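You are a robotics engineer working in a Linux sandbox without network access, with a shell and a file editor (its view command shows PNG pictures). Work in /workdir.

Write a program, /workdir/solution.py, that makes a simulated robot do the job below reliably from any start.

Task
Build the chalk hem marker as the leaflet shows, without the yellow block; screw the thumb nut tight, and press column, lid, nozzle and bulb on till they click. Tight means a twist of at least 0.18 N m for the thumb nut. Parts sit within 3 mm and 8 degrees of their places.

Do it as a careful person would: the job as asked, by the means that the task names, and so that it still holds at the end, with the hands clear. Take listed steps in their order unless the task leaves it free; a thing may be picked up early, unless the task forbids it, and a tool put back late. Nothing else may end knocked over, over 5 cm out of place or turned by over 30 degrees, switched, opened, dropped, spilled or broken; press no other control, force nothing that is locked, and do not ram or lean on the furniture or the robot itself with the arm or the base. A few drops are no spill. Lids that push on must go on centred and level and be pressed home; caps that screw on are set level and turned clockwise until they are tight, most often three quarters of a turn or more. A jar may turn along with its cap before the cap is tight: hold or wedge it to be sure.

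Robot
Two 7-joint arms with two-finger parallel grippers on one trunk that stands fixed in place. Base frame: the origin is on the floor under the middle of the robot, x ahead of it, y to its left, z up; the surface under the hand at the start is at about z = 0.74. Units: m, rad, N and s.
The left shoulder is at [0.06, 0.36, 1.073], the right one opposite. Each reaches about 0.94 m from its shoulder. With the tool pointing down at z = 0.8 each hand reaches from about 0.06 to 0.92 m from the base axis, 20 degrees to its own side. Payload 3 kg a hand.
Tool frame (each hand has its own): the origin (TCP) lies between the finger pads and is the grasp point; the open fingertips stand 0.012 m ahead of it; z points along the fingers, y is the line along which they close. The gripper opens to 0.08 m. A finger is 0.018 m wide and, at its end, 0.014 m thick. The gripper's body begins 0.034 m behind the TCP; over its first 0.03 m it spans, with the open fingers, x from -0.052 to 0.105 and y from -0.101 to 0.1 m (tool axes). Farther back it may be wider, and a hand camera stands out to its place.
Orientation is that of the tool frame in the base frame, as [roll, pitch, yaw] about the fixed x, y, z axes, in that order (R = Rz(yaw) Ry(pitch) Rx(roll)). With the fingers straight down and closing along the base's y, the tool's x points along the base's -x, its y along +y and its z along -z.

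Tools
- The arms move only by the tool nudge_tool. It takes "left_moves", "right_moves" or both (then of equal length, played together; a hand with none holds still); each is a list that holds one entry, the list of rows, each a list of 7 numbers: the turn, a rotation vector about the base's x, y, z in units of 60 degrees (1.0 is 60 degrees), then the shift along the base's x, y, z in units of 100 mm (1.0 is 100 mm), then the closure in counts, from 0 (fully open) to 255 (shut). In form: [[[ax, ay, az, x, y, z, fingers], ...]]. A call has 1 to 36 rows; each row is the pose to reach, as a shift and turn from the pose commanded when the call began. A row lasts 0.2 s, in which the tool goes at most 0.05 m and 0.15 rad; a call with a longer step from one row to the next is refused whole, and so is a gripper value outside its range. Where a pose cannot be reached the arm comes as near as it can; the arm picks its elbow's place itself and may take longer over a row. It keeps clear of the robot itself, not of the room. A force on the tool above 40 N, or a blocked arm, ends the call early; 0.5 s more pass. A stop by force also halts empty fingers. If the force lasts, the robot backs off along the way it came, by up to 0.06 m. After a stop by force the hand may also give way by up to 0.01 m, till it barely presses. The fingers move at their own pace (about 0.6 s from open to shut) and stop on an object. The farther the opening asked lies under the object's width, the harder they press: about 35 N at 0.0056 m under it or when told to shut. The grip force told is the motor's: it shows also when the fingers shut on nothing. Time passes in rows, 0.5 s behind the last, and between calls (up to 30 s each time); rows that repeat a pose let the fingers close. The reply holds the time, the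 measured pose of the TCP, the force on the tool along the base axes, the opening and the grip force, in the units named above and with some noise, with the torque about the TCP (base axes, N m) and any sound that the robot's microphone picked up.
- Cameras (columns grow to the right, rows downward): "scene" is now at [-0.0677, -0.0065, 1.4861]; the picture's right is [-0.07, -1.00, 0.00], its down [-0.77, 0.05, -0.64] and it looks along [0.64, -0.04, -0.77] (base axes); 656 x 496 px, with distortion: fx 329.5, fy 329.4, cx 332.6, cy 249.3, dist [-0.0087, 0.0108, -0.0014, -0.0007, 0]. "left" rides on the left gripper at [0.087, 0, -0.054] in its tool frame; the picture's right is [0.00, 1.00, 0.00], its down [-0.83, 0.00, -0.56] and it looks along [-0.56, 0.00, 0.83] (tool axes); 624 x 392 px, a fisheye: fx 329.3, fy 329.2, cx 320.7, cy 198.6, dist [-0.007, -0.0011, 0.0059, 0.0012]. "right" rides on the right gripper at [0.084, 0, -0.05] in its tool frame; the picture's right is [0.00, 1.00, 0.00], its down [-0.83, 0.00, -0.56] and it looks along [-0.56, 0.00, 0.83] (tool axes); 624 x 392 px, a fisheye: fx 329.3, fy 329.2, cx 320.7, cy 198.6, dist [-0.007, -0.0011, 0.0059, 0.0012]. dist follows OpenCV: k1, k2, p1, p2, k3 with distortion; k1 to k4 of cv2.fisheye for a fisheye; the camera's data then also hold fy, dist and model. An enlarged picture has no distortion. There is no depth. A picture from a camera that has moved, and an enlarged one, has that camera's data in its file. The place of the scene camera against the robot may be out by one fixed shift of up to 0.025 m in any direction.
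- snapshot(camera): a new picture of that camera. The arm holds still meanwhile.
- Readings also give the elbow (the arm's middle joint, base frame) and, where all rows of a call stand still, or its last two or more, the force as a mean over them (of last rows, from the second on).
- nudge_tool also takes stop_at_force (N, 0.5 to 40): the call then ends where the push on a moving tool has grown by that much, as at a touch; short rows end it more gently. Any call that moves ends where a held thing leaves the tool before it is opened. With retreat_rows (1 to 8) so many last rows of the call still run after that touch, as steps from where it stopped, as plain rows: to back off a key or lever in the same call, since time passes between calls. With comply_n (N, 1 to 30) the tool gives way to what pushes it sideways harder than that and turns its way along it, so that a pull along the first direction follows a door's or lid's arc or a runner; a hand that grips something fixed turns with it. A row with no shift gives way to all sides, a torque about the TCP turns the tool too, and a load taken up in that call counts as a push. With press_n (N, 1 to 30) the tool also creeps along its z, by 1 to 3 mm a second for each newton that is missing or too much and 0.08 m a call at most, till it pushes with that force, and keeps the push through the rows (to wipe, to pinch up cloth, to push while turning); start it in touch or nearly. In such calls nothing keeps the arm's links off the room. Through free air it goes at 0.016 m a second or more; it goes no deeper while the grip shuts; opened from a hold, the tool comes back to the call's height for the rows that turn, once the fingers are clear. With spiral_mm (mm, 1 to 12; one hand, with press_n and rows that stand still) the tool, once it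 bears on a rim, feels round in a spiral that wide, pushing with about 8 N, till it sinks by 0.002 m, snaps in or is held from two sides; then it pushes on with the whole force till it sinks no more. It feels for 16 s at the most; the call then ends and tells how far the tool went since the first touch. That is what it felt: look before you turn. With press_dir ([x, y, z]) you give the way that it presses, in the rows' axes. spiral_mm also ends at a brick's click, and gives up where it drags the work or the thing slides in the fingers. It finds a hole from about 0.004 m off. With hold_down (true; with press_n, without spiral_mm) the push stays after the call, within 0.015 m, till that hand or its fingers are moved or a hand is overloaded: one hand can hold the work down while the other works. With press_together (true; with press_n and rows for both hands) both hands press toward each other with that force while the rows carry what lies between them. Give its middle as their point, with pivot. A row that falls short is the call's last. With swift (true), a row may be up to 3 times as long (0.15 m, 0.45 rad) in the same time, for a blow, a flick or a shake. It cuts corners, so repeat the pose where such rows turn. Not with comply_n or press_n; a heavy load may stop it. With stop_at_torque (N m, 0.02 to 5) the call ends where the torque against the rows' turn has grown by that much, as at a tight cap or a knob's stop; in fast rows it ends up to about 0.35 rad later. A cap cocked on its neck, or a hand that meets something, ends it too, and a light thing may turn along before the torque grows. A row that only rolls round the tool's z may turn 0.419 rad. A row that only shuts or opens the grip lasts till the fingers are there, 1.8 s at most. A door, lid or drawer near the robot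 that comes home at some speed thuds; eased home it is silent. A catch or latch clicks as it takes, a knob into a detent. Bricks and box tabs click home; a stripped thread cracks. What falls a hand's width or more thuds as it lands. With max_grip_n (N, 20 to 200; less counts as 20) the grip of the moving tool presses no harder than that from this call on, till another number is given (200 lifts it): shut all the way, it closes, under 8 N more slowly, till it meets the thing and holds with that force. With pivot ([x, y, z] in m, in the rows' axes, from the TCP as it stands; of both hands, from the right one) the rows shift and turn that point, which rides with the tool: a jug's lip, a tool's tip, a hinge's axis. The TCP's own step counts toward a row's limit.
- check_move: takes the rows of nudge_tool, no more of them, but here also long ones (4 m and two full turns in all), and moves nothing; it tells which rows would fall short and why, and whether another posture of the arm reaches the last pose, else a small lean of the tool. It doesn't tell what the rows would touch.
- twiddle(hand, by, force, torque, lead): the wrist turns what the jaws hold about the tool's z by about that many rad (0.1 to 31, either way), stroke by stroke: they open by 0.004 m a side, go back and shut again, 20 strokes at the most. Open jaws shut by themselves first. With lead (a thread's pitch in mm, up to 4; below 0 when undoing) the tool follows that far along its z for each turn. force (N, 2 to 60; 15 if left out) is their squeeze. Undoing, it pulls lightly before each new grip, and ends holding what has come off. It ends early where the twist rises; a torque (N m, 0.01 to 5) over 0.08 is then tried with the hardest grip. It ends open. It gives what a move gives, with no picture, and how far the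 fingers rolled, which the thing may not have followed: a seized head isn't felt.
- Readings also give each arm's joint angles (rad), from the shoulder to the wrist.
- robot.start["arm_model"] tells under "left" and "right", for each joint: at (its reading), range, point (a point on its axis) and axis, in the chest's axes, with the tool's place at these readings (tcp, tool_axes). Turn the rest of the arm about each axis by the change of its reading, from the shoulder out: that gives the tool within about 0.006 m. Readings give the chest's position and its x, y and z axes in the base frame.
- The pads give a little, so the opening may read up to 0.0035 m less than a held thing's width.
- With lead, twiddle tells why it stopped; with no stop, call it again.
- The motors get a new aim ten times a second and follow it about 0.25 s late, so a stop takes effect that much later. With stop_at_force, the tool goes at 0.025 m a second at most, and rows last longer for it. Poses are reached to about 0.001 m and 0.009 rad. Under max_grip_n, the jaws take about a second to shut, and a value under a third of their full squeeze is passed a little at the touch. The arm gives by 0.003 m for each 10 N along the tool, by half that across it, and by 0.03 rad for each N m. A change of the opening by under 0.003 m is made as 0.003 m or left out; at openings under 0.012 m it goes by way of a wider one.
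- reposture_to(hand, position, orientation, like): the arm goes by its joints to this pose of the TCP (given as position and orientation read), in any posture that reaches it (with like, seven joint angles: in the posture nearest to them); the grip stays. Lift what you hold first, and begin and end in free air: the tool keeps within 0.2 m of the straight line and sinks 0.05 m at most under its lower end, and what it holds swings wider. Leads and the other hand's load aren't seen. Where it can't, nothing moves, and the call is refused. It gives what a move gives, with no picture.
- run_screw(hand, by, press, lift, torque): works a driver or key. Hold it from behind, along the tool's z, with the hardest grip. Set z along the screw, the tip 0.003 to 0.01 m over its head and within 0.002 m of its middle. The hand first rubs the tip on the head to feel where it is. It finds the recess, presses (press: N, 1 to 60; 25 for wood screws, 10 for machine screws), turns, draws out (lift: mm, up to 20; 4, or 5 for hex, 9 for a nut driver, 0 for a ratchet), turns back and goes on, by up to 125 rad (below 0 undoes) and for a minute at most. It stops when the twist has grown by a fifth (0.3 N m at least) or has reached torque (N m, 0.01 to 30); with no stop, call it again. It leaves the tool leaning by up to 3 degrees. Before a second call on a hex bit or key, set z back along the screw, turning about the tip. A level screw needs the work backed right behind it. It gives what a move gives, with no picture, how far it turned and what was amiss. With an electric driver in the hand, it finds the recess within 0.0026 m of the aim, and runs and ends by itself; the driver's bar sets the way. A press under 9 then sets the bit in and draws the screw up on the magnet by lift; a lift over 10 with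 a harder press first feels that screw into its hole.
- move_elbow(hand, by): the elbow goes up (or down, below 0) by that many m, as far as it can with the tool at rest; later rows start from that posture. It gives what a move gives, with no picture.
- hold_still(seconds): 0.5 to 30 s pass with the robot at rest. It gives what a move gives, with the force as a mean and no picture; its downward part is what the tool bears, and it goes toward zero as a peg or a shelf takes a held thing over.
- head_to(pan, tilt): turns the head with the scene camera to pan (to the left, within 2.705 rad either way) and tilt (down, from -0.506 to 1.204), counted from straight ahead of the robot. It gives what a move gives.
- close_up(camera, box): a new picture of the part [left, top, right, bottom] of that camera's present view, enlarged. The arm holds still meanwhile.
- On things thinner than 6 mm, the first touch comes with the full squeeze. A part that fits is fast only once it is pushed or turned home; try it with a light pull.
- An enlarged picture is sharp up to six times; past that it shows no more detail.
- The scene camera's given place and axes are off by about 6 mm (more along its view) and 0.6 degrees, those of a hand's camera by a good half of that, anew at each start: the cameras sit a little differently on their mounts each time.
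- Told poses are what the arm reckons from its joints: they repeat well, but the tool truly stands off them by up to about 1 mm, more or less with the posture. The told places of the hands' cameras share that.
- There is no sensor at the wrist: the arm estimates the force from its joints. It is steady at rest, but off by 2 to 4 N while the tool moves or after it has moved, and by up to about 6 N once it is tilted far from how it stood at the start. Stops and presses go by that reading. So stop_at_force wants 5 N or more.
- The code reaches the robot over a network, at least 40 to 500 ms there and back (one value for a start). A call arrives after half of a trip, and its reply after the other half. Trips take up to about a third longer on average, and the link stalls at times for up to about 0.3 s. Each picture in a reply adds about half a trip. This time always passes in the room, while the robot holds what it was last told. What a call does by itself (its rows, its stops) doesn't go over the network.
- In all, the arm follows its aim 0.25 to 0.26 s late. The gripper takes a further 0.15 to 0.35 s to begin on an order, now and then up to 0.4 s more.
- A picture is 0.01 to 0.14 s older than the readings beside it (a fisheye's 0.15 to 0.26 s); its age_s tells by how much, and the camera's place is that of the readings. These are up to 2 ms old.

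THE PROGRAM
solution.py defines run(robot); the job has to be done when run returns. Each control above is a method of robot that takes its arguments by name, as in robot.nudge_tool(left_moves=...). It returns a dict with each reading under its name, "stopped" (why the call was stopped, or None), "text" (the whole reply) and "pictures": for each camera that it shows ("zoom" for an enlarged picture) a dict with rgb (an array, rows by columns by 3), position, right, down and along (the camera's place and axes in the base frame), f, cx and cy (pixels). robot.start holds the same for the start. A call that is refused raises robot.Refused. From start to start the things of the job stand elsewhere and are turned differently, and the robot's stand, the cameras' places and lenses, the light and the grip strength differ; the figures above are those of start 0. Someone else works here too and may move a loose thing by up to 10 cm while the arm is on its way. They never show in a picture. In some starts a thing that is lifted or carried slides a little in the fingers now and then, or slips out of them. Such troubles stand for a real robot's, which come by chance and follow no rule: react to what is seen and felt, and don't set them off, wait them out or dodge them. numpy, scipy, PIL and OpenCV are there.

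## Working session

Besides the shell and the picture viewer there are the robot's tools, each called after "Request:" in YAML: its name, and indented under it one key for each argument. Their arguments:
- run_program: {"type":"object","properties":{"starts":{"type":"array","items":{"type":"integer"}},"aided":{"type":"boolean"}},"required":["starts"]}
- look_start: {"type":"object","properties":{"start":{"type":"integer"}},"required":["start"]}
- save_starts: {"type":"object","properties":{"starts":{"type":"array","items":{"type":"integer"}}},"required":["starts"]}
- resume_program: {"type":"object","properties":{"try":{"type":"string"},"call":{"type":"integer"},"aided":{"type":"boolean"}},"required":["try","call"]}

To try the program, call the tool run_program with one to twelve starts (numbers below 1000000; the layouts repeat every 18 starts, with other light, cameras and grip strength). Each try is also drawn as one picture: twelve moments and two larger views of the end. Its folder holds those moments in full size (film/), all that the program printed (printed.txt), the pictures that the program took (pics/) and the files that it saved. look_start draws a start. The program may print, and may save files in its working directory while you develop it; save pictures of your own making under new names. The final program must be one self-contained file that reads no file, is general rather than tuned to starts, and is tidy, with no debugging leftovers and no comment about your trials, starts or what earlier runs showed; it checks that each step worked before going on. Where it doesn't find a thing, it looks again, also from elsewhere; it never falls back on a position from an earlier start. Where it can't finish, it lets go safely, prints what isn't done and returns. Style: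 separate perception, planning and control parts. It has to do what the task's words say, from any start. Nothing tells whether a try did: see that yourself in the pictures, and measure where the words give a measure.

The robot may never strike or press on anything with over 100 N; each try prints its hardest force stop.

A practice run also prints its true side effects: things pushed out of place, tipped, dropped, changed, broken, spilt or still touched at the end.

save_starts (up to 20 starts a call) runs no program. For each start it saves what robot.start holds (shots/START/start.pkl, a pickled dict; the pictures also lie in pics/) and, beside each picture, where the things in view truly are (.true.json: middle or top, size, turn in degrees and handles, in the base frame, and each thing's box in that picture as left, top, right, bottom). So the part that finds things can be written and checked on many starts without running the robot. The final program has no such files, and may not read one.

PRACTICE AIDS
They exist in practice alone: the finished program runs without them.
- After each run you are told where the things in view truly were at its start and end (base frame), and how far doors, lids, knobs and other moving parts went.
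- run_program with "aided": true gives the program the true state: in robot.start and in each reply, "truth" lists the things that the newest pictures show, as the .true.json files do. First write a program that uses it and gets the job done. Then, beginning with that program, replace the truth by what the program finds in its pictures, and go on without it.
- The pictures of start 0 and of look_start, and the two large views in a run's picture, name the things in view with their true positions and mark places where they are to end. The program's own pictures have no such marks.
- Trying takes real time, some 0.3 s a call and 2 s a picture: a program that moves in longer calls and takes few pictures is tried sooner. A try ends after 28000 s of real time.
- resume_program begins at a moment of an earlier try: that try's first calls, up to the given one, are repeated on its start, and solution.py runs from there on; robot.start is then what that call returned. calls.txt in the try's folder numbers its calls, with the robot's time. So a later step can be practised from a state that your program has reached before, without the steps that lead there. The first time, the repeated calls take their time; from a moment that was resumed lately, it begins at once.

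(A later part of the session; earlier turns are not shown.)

```bash
cd /workdir && wc -l src/*.py dev/*.py && cat build.sh && cat src/00_head.py src/10_frames.py
```

```text
    23 src/00_head.py
    67 src/10_frames.py
   111 src/20_mesh.py
    78 src/25_parts.py
    93 src/27_world.py
   121 src/28_steps.py
   240 src/30_fit.py
   456 src/35_find.py
   168 src/50_arm.py
   133 src/55_route.py
   271 src/60_grasp.py
   225 src/70_control.py
   264 src/80_look.py
   208 src/85_handle.py
    72 src/90_job.py
    18 dev/_resume.py
  1761 dev/_sol.py
    61 dev/bundle.py
    64 dev/bundle2.py
    10 dev/ed.py
     6 dev/fake.py
     9 dev/lg.py
    63 dev/lib0.py
    23 dev/logs.py
    15 dev/mont.py
    16 dev/parts.py
    45 dev/pm.py
    30 dev/replay.py
     7 dev/sv.py
     8 dev/t.py
    23 dev/t1.py
    31 dev/t10.py
    25 dev/t11.py
    19 dev/t12.py
    15 dev/t13.py
     8 dev/t14.py
    33 dev/t15.py
    21 dev/t16.py
    14 dev/t2.py
    16 dev/t3.py
    25 dev/t4.py
    34 dev/t5.py
    34 dev/t5b.py
    14 dev/t6.py
    31 dev/t7.py
    27 dev/t8.py
    28 dev/t9.py
    55 dev/tail.py
    31 dev/tools.py
    26 dev/x_elbow.py
    37 dev/x_gather.py
    25 dev/x_nut.py
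    18 dev/x_parts.py
    12 dev/x_probe.py
  5268 total
#!/bin/bash
# build.sh [extra files...] -> solution.py  (no args: final)
cd /workdir; cat src/*.py "$@" > solution.py; python3 -c "import ast;ast.parse(open('solution.py').read())"
"""Builds the chalk hem marker with two arms.

The file has five parts: geometry (frames and the shapes of all things),
perception (finding those shapes in pictures), planning (reach, clearance,
grasps and views), control (moving the arms) and the job itself.
Lengths are in metres, except in the tables of shapes, which are in mm.
"""
import copy
import functools
import itertools
from dataclasses import dataclass, replace

import cv2
import numpy as np
from scipy.spatial import ConvexHull, cKDTree
from scipy.spatial.transform import Rotation

MM = 0.001
DEG = np.pi / 180
HANDS = ("left", "right")
X, Y, Z = np.eye(3)


# =============================================================================
# Geometry: frames
# =============================================================================

def unit(v):
    return v / np.maximum(np.linalg.norm(v, axis=-1, keepdims=True), 1e-12)


def turn(vector):
    """Rotation matrix of a rotation vector."""
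    return Rotation.from_rotvec(vector).as_matrix()


def turn_vector(matrix):
    return Rotation.from_matrix(matrix).as_rotvec()


def swing(a, b):
    """The shortest rotation that takes direction a to direction b."""
    axis = np.cross(a, b)
    return turn(unit(axis) * np.arctan2(np.linalg.norm(axis), np.dot(a, b)))


def frame(position=(0, 0, 0), rotation=None):
    pose = np.eye(4)
    pose[:3, 3] = position
    if rotation is not None:
        pose[:3, :3] = rotation
    return pose


def inverse(pose):
    return frame(-pose[:3, :3].T @ pose[:3, 3], pose[:3, :3].T)


def carry(pose, points):
    """Points given in a frame, expressed in that frame's parent."""
    return np.asarray(points) @ pose[:3, :3].T + pose[:3, 3]


def shifted(pose, shift):
    return frame(pose[:3, 3] + shift, pose[:3, :3])


def turned(pose, rotation, about):
    """The pose after a rotation about a point, both in the parent frame."""
    return frame(about + rotation @ (pose[:3, 3] - about), rotation @ pose[:3, :3])


def level(pose):
    """The nearest pose whose z is upright."""
    return frame(pose[:3, 3], swing(pose[:3, 2], Z) @ pose[:3, :3])


def angle_between(a, b):
    return float(np.arccos(np.clip(np.dot(unit(a), unit(b)), -1, 1)))


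def heading(pose):
    return float(np.arctan2(pose[1, 0], pose[0, 0]))


def ramp(value, low, high):
    """0 at low, 1 at high, linear between; low may be the larger."""
    return np.clip((value - low) / (high - low), 0, 1)
```

```bash
cd /workdir && cat src/85_handle.py src/90_job.py
```

```text
# =============================================================================
# Handling
# =============================================================================

TOUCH = 8               # the force (N) that counts as meeting something
PRESSES = (22, 32)      # the forces (N) with which a click is sought
TIGHT = 0.18            # the twist (N m) that the nut has to bear
STROKE = 4.4            # the turn (rad) of one stroke on the nut
NUT_GAP = 0.042         # the opening of the fingers between strokes


class Handler:
    """Picks parts up, puts them down and fits them."""

    def __init__(self, rig, lookout):
        self.rig, self.lookout, self.world = rig, lookout, rig.world
        self.fast = set()       # the parts that have clicked or are tight

    def approach(self, name):
        """Plans a transfer and brings the open hand behind its grasp, with the part seen from there."""
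        world, transfer = self.world, None
        for _ in range(5):
            if name not in world.poses:
                self.lookout.search(name)
            if name in world.doubtful:
                self.lookout.study(name)
                transfer = None
            busy = next((hand for hand, arm in self.rig.arms.items() if not arm.parked), None)
            transfer = transfer or plan_transfer(self.rig.models, world, name, busy)
            if not transfer:
                world.doubtful.add(name)
                raise Trouble(f"there is no way to take the {name}")
            arm = self.rig.arms[transfer.hand]
            NOTE("plan", name, transfer.hand, transfer.final, round(transfer.cost, 1), "slant", round(angle_between(transfer.pick[:3, 2], -Z) / DEG), round(angle_between((transfer.goal @ transfer.grip.tool)[:3, 2], -Z) / DEG), "tcp", (transfer.grip.tool[:3, 3] / MM).round(1))
            arm.opening = transfer.opening
            self.rig.go(arm, backed(transfer.pick, BACK_OFF))
            self.lookout.inspect(arm, name)
            transfer = adapted(transfer, arm.model, world, name)
            if transfer and name not in world.doubtful and arm.near(backed(transfer.pick, BACK_OFF), 0.012, 0.15):
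                return transfer
        raise Trouble(f"the {name} does not keep still")

    def grasp(self, arm, name, transfer):
        arm.opening = transfer.opening
        arm.glide(backed(transfer.pick, BACK_OFF - 0.01), 0.02)
        blocked = arm.creep(transfer.pick, TOUCH) and not arm.near(transfer.pick, 2 * MM)
        if not blocked:
            arm.set_fingers(0)
        NOTE("grasp", name, blocked, arm.gap, arm.reading("finger_force"), DELTA(transfer.pick, arm.tool))
        if blocked or not -GIVE.get(name, 3 * MM) < arm.gap - transfer.grip.width < 2 * MM:
            self.release(arm, transfer.opening, backed(arm.aim, BACK_OFF))
            arm.model.shunned.append(transfer.pick)
            self.world.doubtful.add(name)
            raise Trouble(f"the fingers did not close on the {name}")
        short = carry(inverse(arm.tool), transfer.pick[:3, 3]) * (1, 0, 1)
        arm.cargo = SHAPES[name], shifted(inverse(transfer.grip.tool), short)
        del self.world.poses[name]
        self.fast.discard(name)
        arm.glide(shifted(arm.aim, 0.012 * Z), 0.006)

    def release(self, arm, opening, retreat):
        arm.cargo = None
        arm.set_fingers(opening)
        arm.glide(retreat, settle=SETTLE)

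    def set_down(self, arm, name, goal):
        """Puts the held part down at a pose on the board, or as near to it as it comes."""
        shape = SHAPES[name]
        self.rig.go(arm, shifted(goal, 0.02 * Z) @ inverse(arm.cargo[1]))
        self.lookout.sight_held(arm, name)
        tool = goal @ inverse(arm.cargo[1])
        arm.glide(shifted(tool, 0.012 * Z), 0.01)
        touched = arm.creep(shifted(tool, -3 * MM * Z), 6, 1.5 * MM)
        NOTE("set down", touched, DELTA(tool, arm.tool))
        self.world.poses[name] = pose = self.world.rested(shape, settled(name, arm.tool @ arm.cargo[1]))
        if pose[2, 2] < 0.99:
            self.world.doubtful.add(name)
        self.release(arm, min(arm.gap + 2 * RELEASE, OPEN), backed(arm.aim, BACK_OFF))

    def fit(self, arm, step, transfer):
        """Brings the held part onto its guide and down it, presses it if it clicks, and lets go."""
        world, entry = self.world, step.entry * MM

        def seat():
            return nearest_spin(seat_of(step, world), step.symmetry, transfer.goal)

        def tool_at(height):
            return shifted(seat(), height * Z) @ inverse(arm.cargo[1])

        heard = len(self.rig.link.sounds)
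        for _ in range(3):
            self.lookout.sight_seat(arm, step, tool_at(entry + HOVER))
            arm.glide(tool_at(entry + HOVER), 0.01)
            arm.trim(tool_at(entry + 3 * MM))
            if self.insert(arm, step, tool_at(0)):
                break
            arm.glide(shifted(arm.aim, (tool_at(entry + HOVER) - arm.aim)[2, 3] * Z), 0.005)
        else:
            arm.model.shunned.append(tool_at(0))
            raise Trouble(f"the {step.name} did not go in")
        if step.fixing == "clicks":
            self.press(arm, step, heard)
        clear = shifted(arm.aim, (tool_at(entry + HOVER + 0.015) - arm.aim)[2, 3] * Z)
        world.poses[step.name] = seat_of(step, world)
        self.release(arm, transfer.grip.width + RELEASE, clear)

    def finish(self, arm, step):
        """Makes a part that was let go on its guide fast, and sees that it sits in its place."""
        try:
            if step.fixing == "screws" and step.name not in self.fast:
                self.screw(arm, step)
            if step.fixing == "clicks" and step.name not in self.fast:
                self.press_on_top(arm, step)
            if not self.lookout.check_seat(arm, step):
                raise Trouble(f"the {step.name} does not sit in its place")
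        except Trouble:
            del self.world.poses[step.name]
            raise
        self.world.built.append(step.name)

    def insert(self, arm, step, home):
        """Lowers the held part along its guide toward the tool pose home; tells whether it went in."""
        def height():
            return (arm.tool - home)[2, 3]

        lowest = step.drop * MM if step.drop else -4 * MM
        for feels in range(3):
            if feels:
                arm.feel()
                NOTE("feel", DELTA(home, arm.tool), EXTRA(self.rig.link.readings))
            if height() > lowest + 1 * MM and not (feels and height() < step.reach):
                met = arm.creep(shifted(arm.aim, (lowest - height()) * Z), TOUCH, 2 * MM)
                NOTE("down", met, DELTA(home, arm.tool), arm.reading("wrist_force"), self.rig.link.readings.get("heard"))
            if height() < step.reach:
                return True
            if feels and height() > (step.entry - 2) * MM:
                break
        return False

    def press(self, arm, step, heard):
        """Pushes straight down, each time harder, till a click is among the sounds from the given one on."""
        for force in PRESSES:
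            before = arm.tool
            arm.creep(shifted(arm.aim, -0.018 * Z), force, 1 * MM)
            NOTE("press", force, DELTA(before, arm.tool), arm.reading("wrist_force"), self.rig.link.readings.get("heard"))
            if self.rig.link.clicked(heard):
                self.fast.add(step.name)
                return

    def press_on_top(self, arm, step):
        """Presses a part home with the shut fingers."""
        heard, top = len(self.rig.link.sounds), self.top_of(step)
        pose = plan_upright(arm.model, arm.tool, top + (FINGERTIP + 5 * MM) * Z, Obstacles(self.world, [step.name]), 0)
        if pose is None:
            raise Trouble(f"the {step.name} cannot be pressed from above")
        arm.opening = 0
        self.rig.go(arm, shifted(pose, 0.02 * Z))
        arm.creep(shifted(pose, -8 * MM * Z), TOUCH, 2 * MM)
        self.press(arm, step, heard)
        arm.opening = 0.04
        arm.glide(shifted(pose, 0.04 * Z), settle=SETTLE)

    def screw(self, arm, step):
        """Runs the nut that sits on its stud down with a light grip, and tightens it."""
        seat = self.world.poses[step.name]
        pose = plan_upright(arm.model, arm.tool, seat[:3, 3] + (FINGERTIP + 2.5 * MM) * Z, Obstacles(self.world), NUT_GAP)
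        if pose is None:
            raise Trouble("the nut cannot be reached from above")
        arm.opening = NUT_GAP
        self.rig.go(arm, shifted(pose, 0.025 * Z))
        try:
            if arm.creep(pose, TOUCH):
                raise Trouble("the fingers do not get round the nut")
            for strokes in (8, 1, 1, 1, 1, 2, 2):
                for _ in range(strokes):
                    arm.wind_back(STROKE)
                    self.twist(arm, STROKE, LIGHT)
                if self.tighten(arm):
                    self.fast.add(step.name)
                    return
            raise Trouble("the nut did not get tight")
        finally:
            self.release(arm, NUT_GAP, shifted(arm.aim, 0.04 * Z))

    def twist(self, arm, angle, squeeze):
        """One clockwise stroke. Gives the twist that the nut bears at its end: the torque that goes as the fingers open."""
        arm.opening, arm.squeeze = 0, squeeze
        arm.roll(angle, angle / 3 if squeeze == HARD else 0.4)
        gap, loaded = arm.gap, arm.reading("ft_torque")[2]
        arm.squeeze = HARD
        arm.set_fingers(NUT_GAP)
        NOTE("twist", angle, gap, round(loaded - arm.reading("ft_torque")[2], 2), arm.tool[:3, 3].round(4), self.rig.link.readings.get("heard"))
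        if abs(gap - STEP_OF["nut"].pinches[0].width * MM) > 2.5 * MM:
            raise Trouble("the nut is not between the fingers")
        return loaded - arm.reading("ft_torque")[2]

    def tighten(self, arm):
        """Short, slow strokes with the hardest grip; tells whether two of them found the nut tight."""
        arm.wind_back(STROKE)
        twists = [self.twist(arm, 0.16, HARD) for _ in range(2)]
        while len(twists) < 10 and max(twists) > TIGHT / 2 and sorted(twists)[-2] < 1.4 * TIGHT:
            twists.append(self.twist(arm, 0.16, HARD))
        return sorted(twists)[-2] >= TIGHT

    def top_of(self, step):
        return carry(self.world.poses[step.name], SHAPES[step.name].corners[:, 2].max() * Z)


# =============================================================================
# The job
# =============================================================================

TRIES = 8       # how often a step is begun anew


class Job:
    def __init__(self, robot):
        self.rig = Rig(robot)
        self.world = self.rig.world
        self.lookout = Lookout(self.rig)
        self.handler = Handler(self.rig, self.lookout)
        self.taken = None       # the part that was picked up last, and where it lay

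    def build(self):
        self.lookout.survey()
        for step in STEPS:
            self.do(step)
        self.rig.park()

    def do(self, step):
        troubled = False
        for _ in range(TRIES):
            try:
                if troubled:
                    self.recover(step)
                troubled = False
                if step.name not in self.world.built:
                    self.transfer(step)
                if step.name in self.world.built:
                    return
            except Trouble as trouble:
                print(f"Looking again: {trouble}.")
                NOTE("TROUBLE", trouble)
                troubled = True
        raise Trouble(f"the {step.name} could not be fitted")

    def transfer(self, step):
        """Takes a step's part, and fits it or sets it down for a better grip."""
        transfer = self.handler.approach(step.name)
        arm = self.rig.arms[transfer.hand]
        self.taken = step.name, transfer.pick @ inverse(transfer.grip.tool)
        self.handler.grasp(arm, step.name, transfer)
        if transfer.final:
            self.handler.fit(arm, step, transfer)
            self.handler.finish(arm, step)
        else:
            self.handler.set_down(arm, step.name, transfer.goal)

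    def recover(self, step):
        """Empties the hands and looks at everything anew; a part that has got to its place is finished there."""
        self.put_back()
        self.lookout.refresh()
        if step.name not in self.world.poses or step.name in self.world.doubtful:
            arm, seated = self.lookout.look_at_guide(step)
            if seated:
                self.handler.finish(arm, step)

    def put_back(self):
        for arm in self.rig.arms.values():
            if arm.cargo:
                self.handler.set_down(arm, *self.taken)


def run(robot):
    try:
        Job(robot).build()
    except Trouble as trouble:
        print(f"Not done: {trouble}.")
```

```bash
cd /workdir && cat src/70_control.py src/80_look.py
```

```text
# =============================================================================
# Control
# =============================================================================

CALL_ROWS, CALL_TURN = 36, 2.6      # the most that one call takes
SETTLE = 4                          # rows of rest before a picture
LIGHT, HARD = 20, 200               # limits (N) to the grip
SLIP = "left the tool"              # how a stop is told when the fingers have lost their hold


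class Trouble(Exception):
    """A step did not go as planned; the message says how."""


def camera_pose(picture):
    axes = np.array([picture["right"], picture["down"], picture["along"]], float).T
    return frame(picture["position"], Rotation.from_matrix(axes).as_matrix())


class Link:
    """The robot, with its latest readings."""

    def __init__(self, robot):
        self.robot, self.readings = robot, robot.start
        self.sounds = []        # all that was heard so far

    def call(self, name, **arguments):
        try:
            reply = getattr(self.robot, name)(**arguments)
        except self.robot.Refused as refusal:
            raise Trouble(f"{name} was refused: {refusal}") from refusal
        if "left_position" in reply:
            self.readings = reply
        if reply.get("heard"):
            self.sounds.append(str(reply["heard"]))
        return reply

    def clicked(self, since):
        """Whether a click is among the sounds from this one on."""
        return any("snap" in sound or "click" in sound for sound in self.sounds[since:])


class Camera:
    """Takes enlarged pictures; told is its nominal mount, and mount the calibrated one."""

    def __init__(self, link, name, told):
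        self.link, self.name = link, name
        self.lens = link.robot.start["pictures"][name]
        self.told = self.mount = told
        self.grey = np.full(3, 128.0)

    def pixels(self, local):
        """Where points in the camera's frame fall in its whole picture, near enough to aim by."""
        off_axis = np.linalg.norm(local[:, :2], axis=1, keepdims=True)
        angle = np.arctan2(off_axis, local[:, 2:])
        radius = angle if self.lens.get("model") == "fisheye" else np.tan(np.minimum(angle, 1.4))
        return self.lens["f"] * radius * local[:, :2] / np.maximum(off_axis, 1e-9) + (self.lens["cx"], self.lens["cy"])

    def picture(self, carrier, points, border=8):
        """A View that shows the points; carrier is the pose of what the camera rides on."""
        size = np.array(self.lens["rgb"].shape[1::-1])
        pixels = np.clip(self.pixels(carry(inverse(carrier @ self.mount), points)), 0, size)
        half = np.maximum(np.ptp(pixels, axis=0) / 2 + border, size.max() / 13)
        middle = np.clip((pixels.min(0) + pixels.max(0)) / 2, 20, size - 20)
        box = np.r_[np.maximum(middle - half, 0), np.minimum(middle + half, size)]
        picture = self.link.call("close_up", camera=self.name, box=[int(round(v)) for v in box])["pictures"]["zoom"]
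        return View(picture, camera_pose(picture) @ inverse(self.told), self.mount, self.grey)


class Arm:
    """One arm with its hand and the hand's camera."""

    def __init__(self, link, hand):
        self.link, self.hand = link, hand
        start = link.robot.start
        self.model = ArmModel(start["arm_model"][hand], np.array(start["chest position"]))
        self.camera = Camera(link, hand, inverse(self.tool) @ camera_pose(start["pictures"][hand]))
        self.aim = self.tool        # the pose last commanded
        self.opening = self.gap     # the opening last commanded
        self.squeeze = HARD         # the most that the fingers may press
        self.cargo = None           # the shape of what it holds, and that part's pose in the tool's frame
        self.lost_at = None         # where a part last slipped out
        self.parking = frame((0.64, np.sign(self.model.shoulder[1]) * 0.46, 1.03), DOWN)

    def reading(self, name):
        return self.link.readings[f"{self.hand}_{name}"]

    @property
    def tool(self):
        return frame(self.reading("position"), Rotation.from_euler("xyz", self.reading("orientation")).as_matrix())

    @property
    def gap(self):
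        return self.reading("finger_gap")

    @property
    def joints(self):
        return np.array(self.reading("joint angles"))

    @property
    def parked(self):
        return np.linalg.norm((self.tool - self.parking)[:3, 3]) < 0.03

    def rows(self, poses):
        closure = int(round(255 * (1 - np.clip(self.opening / OPEN, 0, 1))))
        return [[*(turn_vector(pose[:3, :3] @ self.aim[:3, :3].T) / (60 * DEG)).round(5).tolist(),
                 *((pose[:3, 3] - self.aim[:3, 3]) / 0.1).round(5).tolist(), closure] for pose in poses]

    def follow(self, poses, settle=0, **options):
        """Runs through the poses, then rests for settle rows; gives the last reply."""
        poses = list(poses) + [poses[-1]] * settle
        while poses:
            turns = [np.linalg.norm(turn_vector(pose[:3, :3] @ self.aim[:3, :3].T)) for pose in poses[:CALL_ROWS]]
            count = next((k for k, angle in enumerate(turns) if angle > CALL_TURN), len(turns))
            batch, poses = poses[:count], poses[count:]
            reply = self.link.call("nudge_tool", **{f"{self.hand}_moves": [self.rows(batch)]}, **options)
            cut_short = reply["stopped"] or not self.near(batch[-1])
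            self.aim = self.tool if cut_short else batch[-1]
            if self.cargo and (self.gap < 3 * MM or SLIP in (reply["stopped"] or "")):
                self.cargo, self.lost_at = None, self.tool[:3, 3]
                raise Trouble(f"the part slipped out of the {self.hand} hand")
            if cut_short:
                break
        return reply

    def glide(self, goal, step=0.015, settle=0):
        """Goes straight to a pose through free air."""
        if self.follow(straight(self.aim, goal, step), settle)["stopped"]:
            raise Trouble(f"the {self.hand} hand was stopped on its way")

    def near(self, pose, shift=0.012, angle=0.07):
        tool = self.tool
        return (np.linalg.norm(tool[:3, 3] - pose[:3, 3]) < shift
                and np.linalg.norm(turn_vector(tool[:3, :3] @ pose[:3, :3].T)) < angle)

    def creep(self, goal, force, step=4 * MM):
        """Goes slowly toward a pose; tells whether it met something on the way."""
        return bool(self.follow(straight(self.aim, goal, step), 1, stop_at_force=force)["stopped"])

    def feel(self):
        """Bears down on a rim and feels round for the way in."""
        self.follow([self.aim] * 3, press_n=10, press_dir=[0, 0, -1], spiral_mm=4)
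        self.aim = self.tool

    def trim(self, pose):
        """Goes to a pose close by, and takes out what the arm falls short of it."""
        self.glide(pose, 0.01, SETTLE)
        error = (pose - self.tool)[:3, 3]
        if np.linalg.norm(error) > 0.8 * MM:
            self.follow([shifted(self.aim, error)], SETTLE)
            self.aim = pose

    def raise_elbow(self):
        """Brings the elbow, which wanders as the arm moves, back up to where the plans have it."""
        planned, real = self.model.forward(np.array([self.model.solve(self.aim)[0][0], self.joints]))[1][:, 3]
        if np.linalg.norm(planned - real) > 0.05 and planned[2] > real[2] + 5 * MM:
            self.link.call("move_elbow", hand=self.hand, by=round(planned[2] - real[2] + 0.01, 3))

    def roll(self, angle, step=0.4):
        """Waits for the fingers, then turns the tool about its own z, as long as they keep their hold."""
        angles = np.linspace(0, angle, int(np.ceil(abs(angle) / step)) + 1)
        stop = self.follow([self.aim @ frame(rotation=turn(a * Z)) for a in angles], max_grip_n=self.squeeze)["stopped"]
        if stop and SLIP not in stop:
            raise Trouble(f"the {self.hand} hand was stopped in its turn")

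    def wind_back(self, stroke):
        """Turns the tool to where it has room for a clockwise stroke."""
        model = self.model
        self.roll(model.roll_sign * (model.roll_range.mean() - self.joints[6]) - stroke / 2)
        self.raise_elbow()

    def set_fingers(self, opening):
        self.opening = opening
        self.follow([self.aim], settle=1, max_grip_n=self.squeeze)

    def picture(self, points, border=8):
        view = self.camera.picture(self.tool, points, border)
        view.hand_bodies = hand_bodies(view.tool, self.gap)
        return view


class Rig:
    """Both arms, moved one at a time and clear of all that is known of the table."""

    def __init__(self, robot):
        self.link = Link(robot)
        self.arms = {hand: Arm(self.link, hand) for hand in HANDS}
        self.models = {hand: arm.model for hand, arm in self.arms.items()}
        self.scene = Camera(self.link, "scene", camera_pose(robot.start["pictures"]["scene"]))
        self.world = World(frame((0.6, 0, BOARD_TOP)))

    def arm_for(self, point):
        """The arm that is out already if the point is near the middle, else the one on its side."""
        busy = [arm for arm in self.arms.values() if not arm.parked and abs(point[1]) < 0.1]
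        return busy[0] if busy else self.arms["left" if point[1] > 0 else "right"]

    def go(self, arm, goal):
        """Takes a hand to a pose and lets it come to rest there; the other hand is parked first."""
        self.park(but=arm)
        self.travel(arm, goal, SETTLE)

    def park(self, but=None):
        for arm in self.arms.values():
            if arm is not but and not arm.parked:
                self.travel(arm, arm.parking, 1, 0.03)

    def travel(self, arm, goal, settle, tolerance=1.5 * MM):
        for _ in range(3):
            arm.raise_elbow()
            rows = plan_route(arm.model, arm.joints, arm.aim, goal, Obstacles(self.world), arm.gap, arm.cargo)
            if rows is None and not (arm.parked or goal is arm.parking):
                self.travel(arm, arm.parking, 1, 0.03)
                continue
            if rows is None:
                break
            if arm.follow(rows, settle)["stopped"]:
                raise Trouble(f"the {arm.hand} hand was stopped on its way")
            if arm.near(goal, tolerance, max(7 * tolerance, 0.02)):
                arm.raise_elbow()
                return
            arm.aim, tolerance = arm.tool, tolerance + 1 * MM
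        arm.model.shunned.append(goal)
        raise Trouble(f"the {arm.hand} hand finds no way to where it is needed")


# =============================================================================
# Looking: cameras taken to where they see what is wanted
# =============================================================================

def box_points(middle, half):
    return middle + np.array(list(itertools.product((-1, 1), repeat=3))) * half


def levelled(board):
    return frame((*board[:2, 3], BOARD_TOP), turn(heading(board) * Z))


class Lookout:
    """Keeps the world up to date."""

    def __init__(self, rig):
        self.rig, self.world = rig, rig.world
        self.false_leads = {name: [] for name in SYMMETRY}     # where a part seemed to be and was not

    def overview(self):
        """A sharp view of the whole table from the scene camera."""
        self.rig.park()
        regions = [box_points((0.125, 0, 0), (0.375, 0.5, 0)) + np.repeat([0, 0.28], 4)[:, None] * Z]
        regions += [box_points((x, y, 0), (0.15, 0.17, 0)) for x in (-0.12, 0.12) for y in (0.33, 0, -0.33)]
        view = mosaic([self.rig.scene.picture(np.eye(4), carry(self.world.board, region), 2) for region in regions])
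        view.grey = self.rig.scene.grey = board_grey(view, self.world)
        return view

    def survey(self):
        """Finds the board, the leaflet and the parts, and brings the three cameras to agree."""
        world, scene = self.world, self.rig.scene
        self.rig.park()
        rough = find_board(scene.picture(np.eye(4), box_points((0.62, 0, BOARD_TOP), (0.32, 0.62, 0)))).pose
        world.move(levelled(rough) @ inverse(world.board))
        view = self.overview()
        board = find_board(view).pose
        world.move(levelled(board) @ inverse(world.board))
        scene.mount = view.mount = world.board @ inverse(board) @ scene.mount
        world.poses["leaflet"] = find_leaflet(view, world)[0]
        find_parts(view, world, list(SYMMETRY), world.board[:3, 3])
        if "base" not in world.poses:
            raise Trouble("the base is not in sight")
        self.register()

    def register(self):
        """Calibrates the hands' cameras, and moves the world to where they see the base and the board."""
        world, views = self.world, []
        for arm in self.rig.arms.values():
            self.view_from(world.middle("base"), 0.27, ["base"], [view.camera[:3, 2] for view in views], arm=arm)
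            wide = arm.picture(carry(world.board, box_points((0, 0, 0), (0.17, 0.41, 0))))
            arm.camera.grey = wide.grey = board_grey(wide, world)
            self.calibrate(arm)
            wide.mount = arm.camera.mount
            close = arm.picture(box_points(world.middle("base"), (0.11, 0.11, 0.01)))
            views += [wide, close]
        found = locate("base", close, world)
        if not found:
            raise Trouble("the hands do not see the base")
        slack = [3 * MM] * 3 + [0.1 * DEG, 0.1 * DEG, 2 * DEG]
        base = fit_pose(SHAPES["base"], frame(found.pose[:3, 3], turn(heading(found.pose) * Z)),
                        views[1::2], slack, world.screens(["base"])).pose
        motion = frame(base[:3, 3] - world.poses["base"][:3, 3])
        motion[2, 3] = base[2, 3] - world.board[2, 3]
        board = fit_pose(BOARD, motion @ world.board, [without_lines(view, 5) for view in views[::2]],
                         [1 * MM] * 3 + [0.1 * DEG, 0.1 * DEG, 1 * DEG], world.bodies(), 6 * MM, pivot=carry(inverse(world.board), base[:3, 3])).pose
        motion = turned(motion, turn((heading(board) - heading(world.board)) * Z), base[:3, 3])
        world.move(motion)
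        world.poses["base"] = frame(base[:3, 3], turn(heading(base) * Z))
        self.rig.scene.mount = motion @ self.rig.scene.mount

    def calibrate(self, arm):
        views = [arm.picture(carry(arm.tool, box_points((0, y, 0.002), (0.012, 0.012, 0.012))), 14) for y in (-0.045, 0.045)]
        for view in views:
            view.tool, view.hand_bodies = np.eye(4), []
        fit = calibrate_mount(views)
        NOTE(f"{arm.hand} camera: support {fit.support:.2f}", ((inverse(arm.camera.told) @ fit.pose)[:3, 3] / MM).round(1))
        arm.camera.mount = fit.pose

    def refresh(self):
        """Finds the marker and the loose parts anew; what has not moved keeps its finer pose."""
        world, view = self.world, self.overview()
        bare = world.without(set(SYMMETRY) - set(world.built))
        base = Finder(view, bare.without(["base"]), world.middle("base")).again("base", world.poses["base"])
        if base.score < SURE:
            other = locate("base", view, world.without(set(SYMMETRY) - {"base"}))
            base = other if other and other.score > base.score else base
        if base.score > SIGHTED and apart("base", base.pose, world.poses["base"]) > 4 * MM:
            world.correct("base", base.pose)
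        loose = [name for name in SYMMETRY if name not in world.built]
        before, trusted = {name: world.poses.pop(name) for name in loose if name in world.poses}, set(loose) - world.doubtful
        found = find_parts(view, world, loose, world.board[:3, 3])
        for name, pose in before.items():
            if name in found and apart(name, found[name].pose, pose) < 5 * MM and name in trusted:
                world.poses[name] = pose
                world.doubtful.discard(name)
            elif name not in found or (name in trusted and found[name].score < SURE):
                world.poses[name] = pose
                world.doubtful.add(name)
        NOTE("refresh", round(base.score, 2), {name: (round(s.score, 2), name in before and round(apart(name, s.pose, before[name]) / MM)) for name, s in found.items()}, "missing", [name for name in loose if name not in world.poses])
        DRAW(view, world.bodies(), "refresh")

    def search(self, name):
        """Looks for a part that the scene camera does not show: where it fell, round the marker, then all over the table."""
        world = self.world
        spots = [np.r_[arm.lost_at[:2], world.board[2, 3]] for arm in self.rig.arms.values() if arm.lost_at is not None]
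        spots += [world.middle("base")] * 3
        close = len(spots)
        spots += list(carry(world.board, [(x, y, 0) for y in (0.2, 0.42, -0.2, -0.42, 0) for x in (-0.07, 0.2)]))
        sides = []
        for k, spot in enumerate(spots):
            try:
                arm = self.view_from(spot, 0.26, list(world.poses), sides if k < close else (), (40 if k < close else 25) * DEG)
                view = arm.picture(box_points(spot, (0.17, 0.17, 0)))
                sides.append(view.camera[:3, 2])
                lead = Finder(view, world, spot).search([name]).get(name)
                NOTE("search", lead and (round(lead.score, 2), lead.middle.round(3)))
                DRAW(view, world.bodies() + ([(SHAPES[name], lead.pose)] if lead else []), "search")
                if lead and all(np.linalg.norm(lead.middle - other) > 0.01 for other in self.false_leads[name]):
                    world.poses[name] = lead.pose
                    world.doubtful.add(name)
                    self.study(name)
                    return
            except Trouble:
                continue
        self.false_leads[name].clear()
        raise Trouble(f"the {name} is nowhere to be seen")

    def close_view(self, arm, name):
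        return arm.picture(box_points(self.world.middle(name), np.array([1, 1, 0.4]) * (SHAPES[name].radius + 0.02)), 0)

    def study(self, name):
        """Looks at a loose part from two sides, to be sure of how it lies."""
        world, views, guesses = self.world, [], []
        for _ in range(2):
            arm = self.view_from(world.middle(name), 0.13 + SHAPES[name].radius, [name],
                                 [view.camera[:3, 2] for view in views], 40 * DEG)
            views.append(self.close_view(arm, name))
            sighting = locate(name, views[-1], world)
            if sighting:
                world.poses[name] = sighting.pose
                guesses.append(sighting.pose)
        pairs = [[fit_freely(name, guess, view, world) for view in views] for guess in guesses]
        pair = max(pairs, key=lambda pair: sum(sighting.score for sighting in pair), default=[])
        NOTE("study", name, [[(round(s.score, 2), round(angle_between(s.pose[:3, 2], Z) / DEG)) for s in pair] for pair in pairs], pair and DELTA(pair[0].pose, pair[1].pose))
        for view, s in zip(views, pair):
            DRAW(view, [(SHAPES[name], s.pose)], f"study {name} {s.score:.2f}")
        if not pair or max(sighting.score for sighting in pair) < 0.5:
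            self.false_leads[name].append(world.middle(name))
            del world.poses[name]
            raise Trouble(f"the {name} is not where it seemed to be")
        best, other = sorted(pair, key=lambda sighting: -sighting.score)
        agree = other.score > 0.5 and apart(name, best.pose, other.pose) < 5 * MM
        world.poses[name] = midway(name, best.pose, other.pose) if agree else best.pose
        world.doubtful.discard(name)

    def inspect(self, arm, name):
        """Measures a loose part and its neighbours from where the hand is."""
        world, shape, before = self.world, SHAPES[name], self.world.poses[name]
        view = self.close_view(arm, name)
        sighting = locate(name, view, world)
        NOTE("inspect", name, sighting and (round(sighting.score, 2), ((sighting.middle - world.middle(name)) / MM).round(1), round(angle_between(sighting.pose[:3, 2], Z) / DEG, 1)))
        if not sighting:
            DRAW(view, world.bodies(), f"{name} gone")
            del world.poses[name]
            raise Trouble(f"the {name} is not where it was")
        world.poses[name] = pose = sighting.pose
        rest = lying_flat(name, pose, world)
        if rest is not None:
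            world.poses[name] = anchored(settled(name, pose), rest, shape.middle, view)
        elif apart(name, pose, before) < 5 * MM:
            world.poses[name] = anchored(pose, before, shape.middle, view, None)
        else:
            world.doubtful.add(name)
        DRAW(view, world.bodies(), f"{name} {sighting.score:.2f}")
        near = [other for other in SYMMETRY if other in world.poses and other not in world.built + [name]
                and np.linalg.norm(world.middle(other) - world.middle(name)) < SHAPES[other].radius + 0.07]
        if near:
            view = arm.picture(np.concatenate([carry(world.poses[other], SHAPES[other].corners) for other in near]), 25)
            for other in near:
                seen = Finder(view, world.without([other]), world.middle(other)).again(other, world.poses[other])
                if seen.score > SURE:
                    world.poses[other] = seen.pose

    def sight_held(self, arm, name):
        """Measures how a part sits between the fingers; tells whether it shows there."""
        shape, hold = arm.cargo
        core = shape.corners[np.linalg.norm(shape.corners[:, :2], axis=1) < 0.04]
        view = arm.picture(carry(arm.tool @ hold, core), 22)
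        held = fit_held(name, hold, view, self.world.screens())
        NOTE("held", name, round(held.support, 2), DELTA(hold, held.pose))
        DRAW(view, [(shape, view.tool @ held.pose)], f"{name} {held.support:.2f}")
        if held.support > SIGHTED:
            arm.cargo = shape, held.pose
        return held.support > SIGHTED

    def sight_seat(self, arm, step, hover):
        """Measures a held part and what takes it, from near a pose that hovers over its seat."""
        world, guides = self.world, guide_spots(step, self.world)
        spots = np.concatenate(list(guides.values()))
        self.rig.go(arm, plan_sight(arm.model, arm.camera.mount, hover, spots, Obstacles(world), world.bodies(guides),
                                    arm.gap, arm.cargo))
        if not self.sight_held(arm, step.name):
            raise Trouble(f"the {step.name} does not show between the fingers")
        view = arm.picture(np.r_[spots, spots - 0.02 * Z], 25)
        view.hand_bodies.append((arm.cargo[0], view.tool @ arm.cargo[1]))
        for name, points in guides.items():
            guide = fit_built(name, world.poses[name], points.mean(0), view, world.screens([name]))
            NOTE("guide", name, round(guide.support, 2), guide.count, DELTA(world.poses[name], guide.pose))
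            if guide.support < SIGHTED:
                DRAW(view, world.bodies(), f"{name} gone")
                raise Trouble(f"the {name} is not where it was")
            if name == next(iter(guides)):
                world.correct(name, guide.pose)
            world.poses[name] = guide.pose
        DRAW(view, world.bodies(), f"guide {guide.support:.2f}")

    def look_at_guide(self, step):
        """Looks for a part on its own guide. Gives the arm that looked, and whether the part is down in its place."""
        world, shape, seat = self.world, SHAPES[step.name], seat_of(step, self.world)
        top = shifted(seat, step.entry * MM * Z)
        arm = self.view_from(carry((seat + top) / 2, shape.middle), 0.13 + shape.radius + step.entry * MM / 2,
                             [step.name, step.on], slant=40 * DEG)
        view = arm.picture(np.r_[carry(seat, shape.corners), carry(top, shape.corners)], 25)
        sighting = fit_on_guide(step, seat, view, world.screens([step.name]))
        NOTE("on guide", round(sighting.score, 2), DELTA(seat, sighting.pose))
        DRAW(view, world.bodies([step.name]) + [(shape, sighting.pose)], f"{step.name} on guide {sighting.score:.2f}")
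        if sighting.score < 0.55:
            return arm, False
        seated = (sighting.pose - seat)[2, 3] < step.reach - step.drop * MM + 1.5 * MM
        world.poses[step.name] = shifted(sighting.pose, (seat - sighting.pose)[2, 3] * seated * Z)
        world.doubtful.discard(step.name)
        return arm, seated

    def check_seat(self, arm, step):
        """Whether a part that was let go sits in its place, as seen from where the hand is."""
        world, shape = self.world, SHAPES[step.name]
        seat = world.poses[step.name]
        view = arm.picture(carry(seat, shape.corners), 25)
        slack = [1 * MM, 1 * MM, 2 * MM, 2 * DEG, 2 * DEG, 0.01 * DEG if step.symmetry == ROUND else 3 * DEG]
        fit = fit_pose(shape, seat, [view], slack, world.screens([step.name]), 2.5 * MM)
        score = rate(step.name, fit.pose, view, world.screens([step.name]))
        NOTE("seated", step.name, round(fit.support, 2), round(score, 2), fit.count, DELTA(seat, fit.pose))
        DRAW(view, world.bodies([step.name]) + [(shape, fit.pose)], f"{step.name} seated {fit.support:.2f}")
        found = anchored(fit.pose, seat, shape.middle, view)
        if (score < SIGHTED or np.linalg.norm((found - seat)[:2, 3]) > 4 * MM or abs((fit.pose - seat)[2, 3]) > 4 * MM
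                or angle_between(fit.pose[:3, 2], Z) > 6 * DEG):
            return False
        world.poses[step.name] = turned(found, swing(found[:3, 2], Z), carry(found, shape.middle))
        world.poses[step.name][2, 3] = seat[2, 3]
        return True

    def view_from(self, target, distance, subjects, avoid=(), slant=34 * DEG, arm=None):
        """Takes a hand to where its camera sees a target on the subjects; gives its arm."""
        first = arm or self.rig.arm_for(target)
        for arm in [first] + [other for other in self.rig.arms.values() if other is not first and arm is None]:
            pose = plan_view(arm.model, arm.camera.mount, arm.tool, target, distance, Obstacles(self.world),
                             self.world.bodies(subjects), OPEN, avoid, slant)
            if pose is not None:
                arm.opening = OPEN
                self.rig.go(arm, pose)
                return arm
        raise Trouble(f"no hand has a view of the {subjects[0]}")
```

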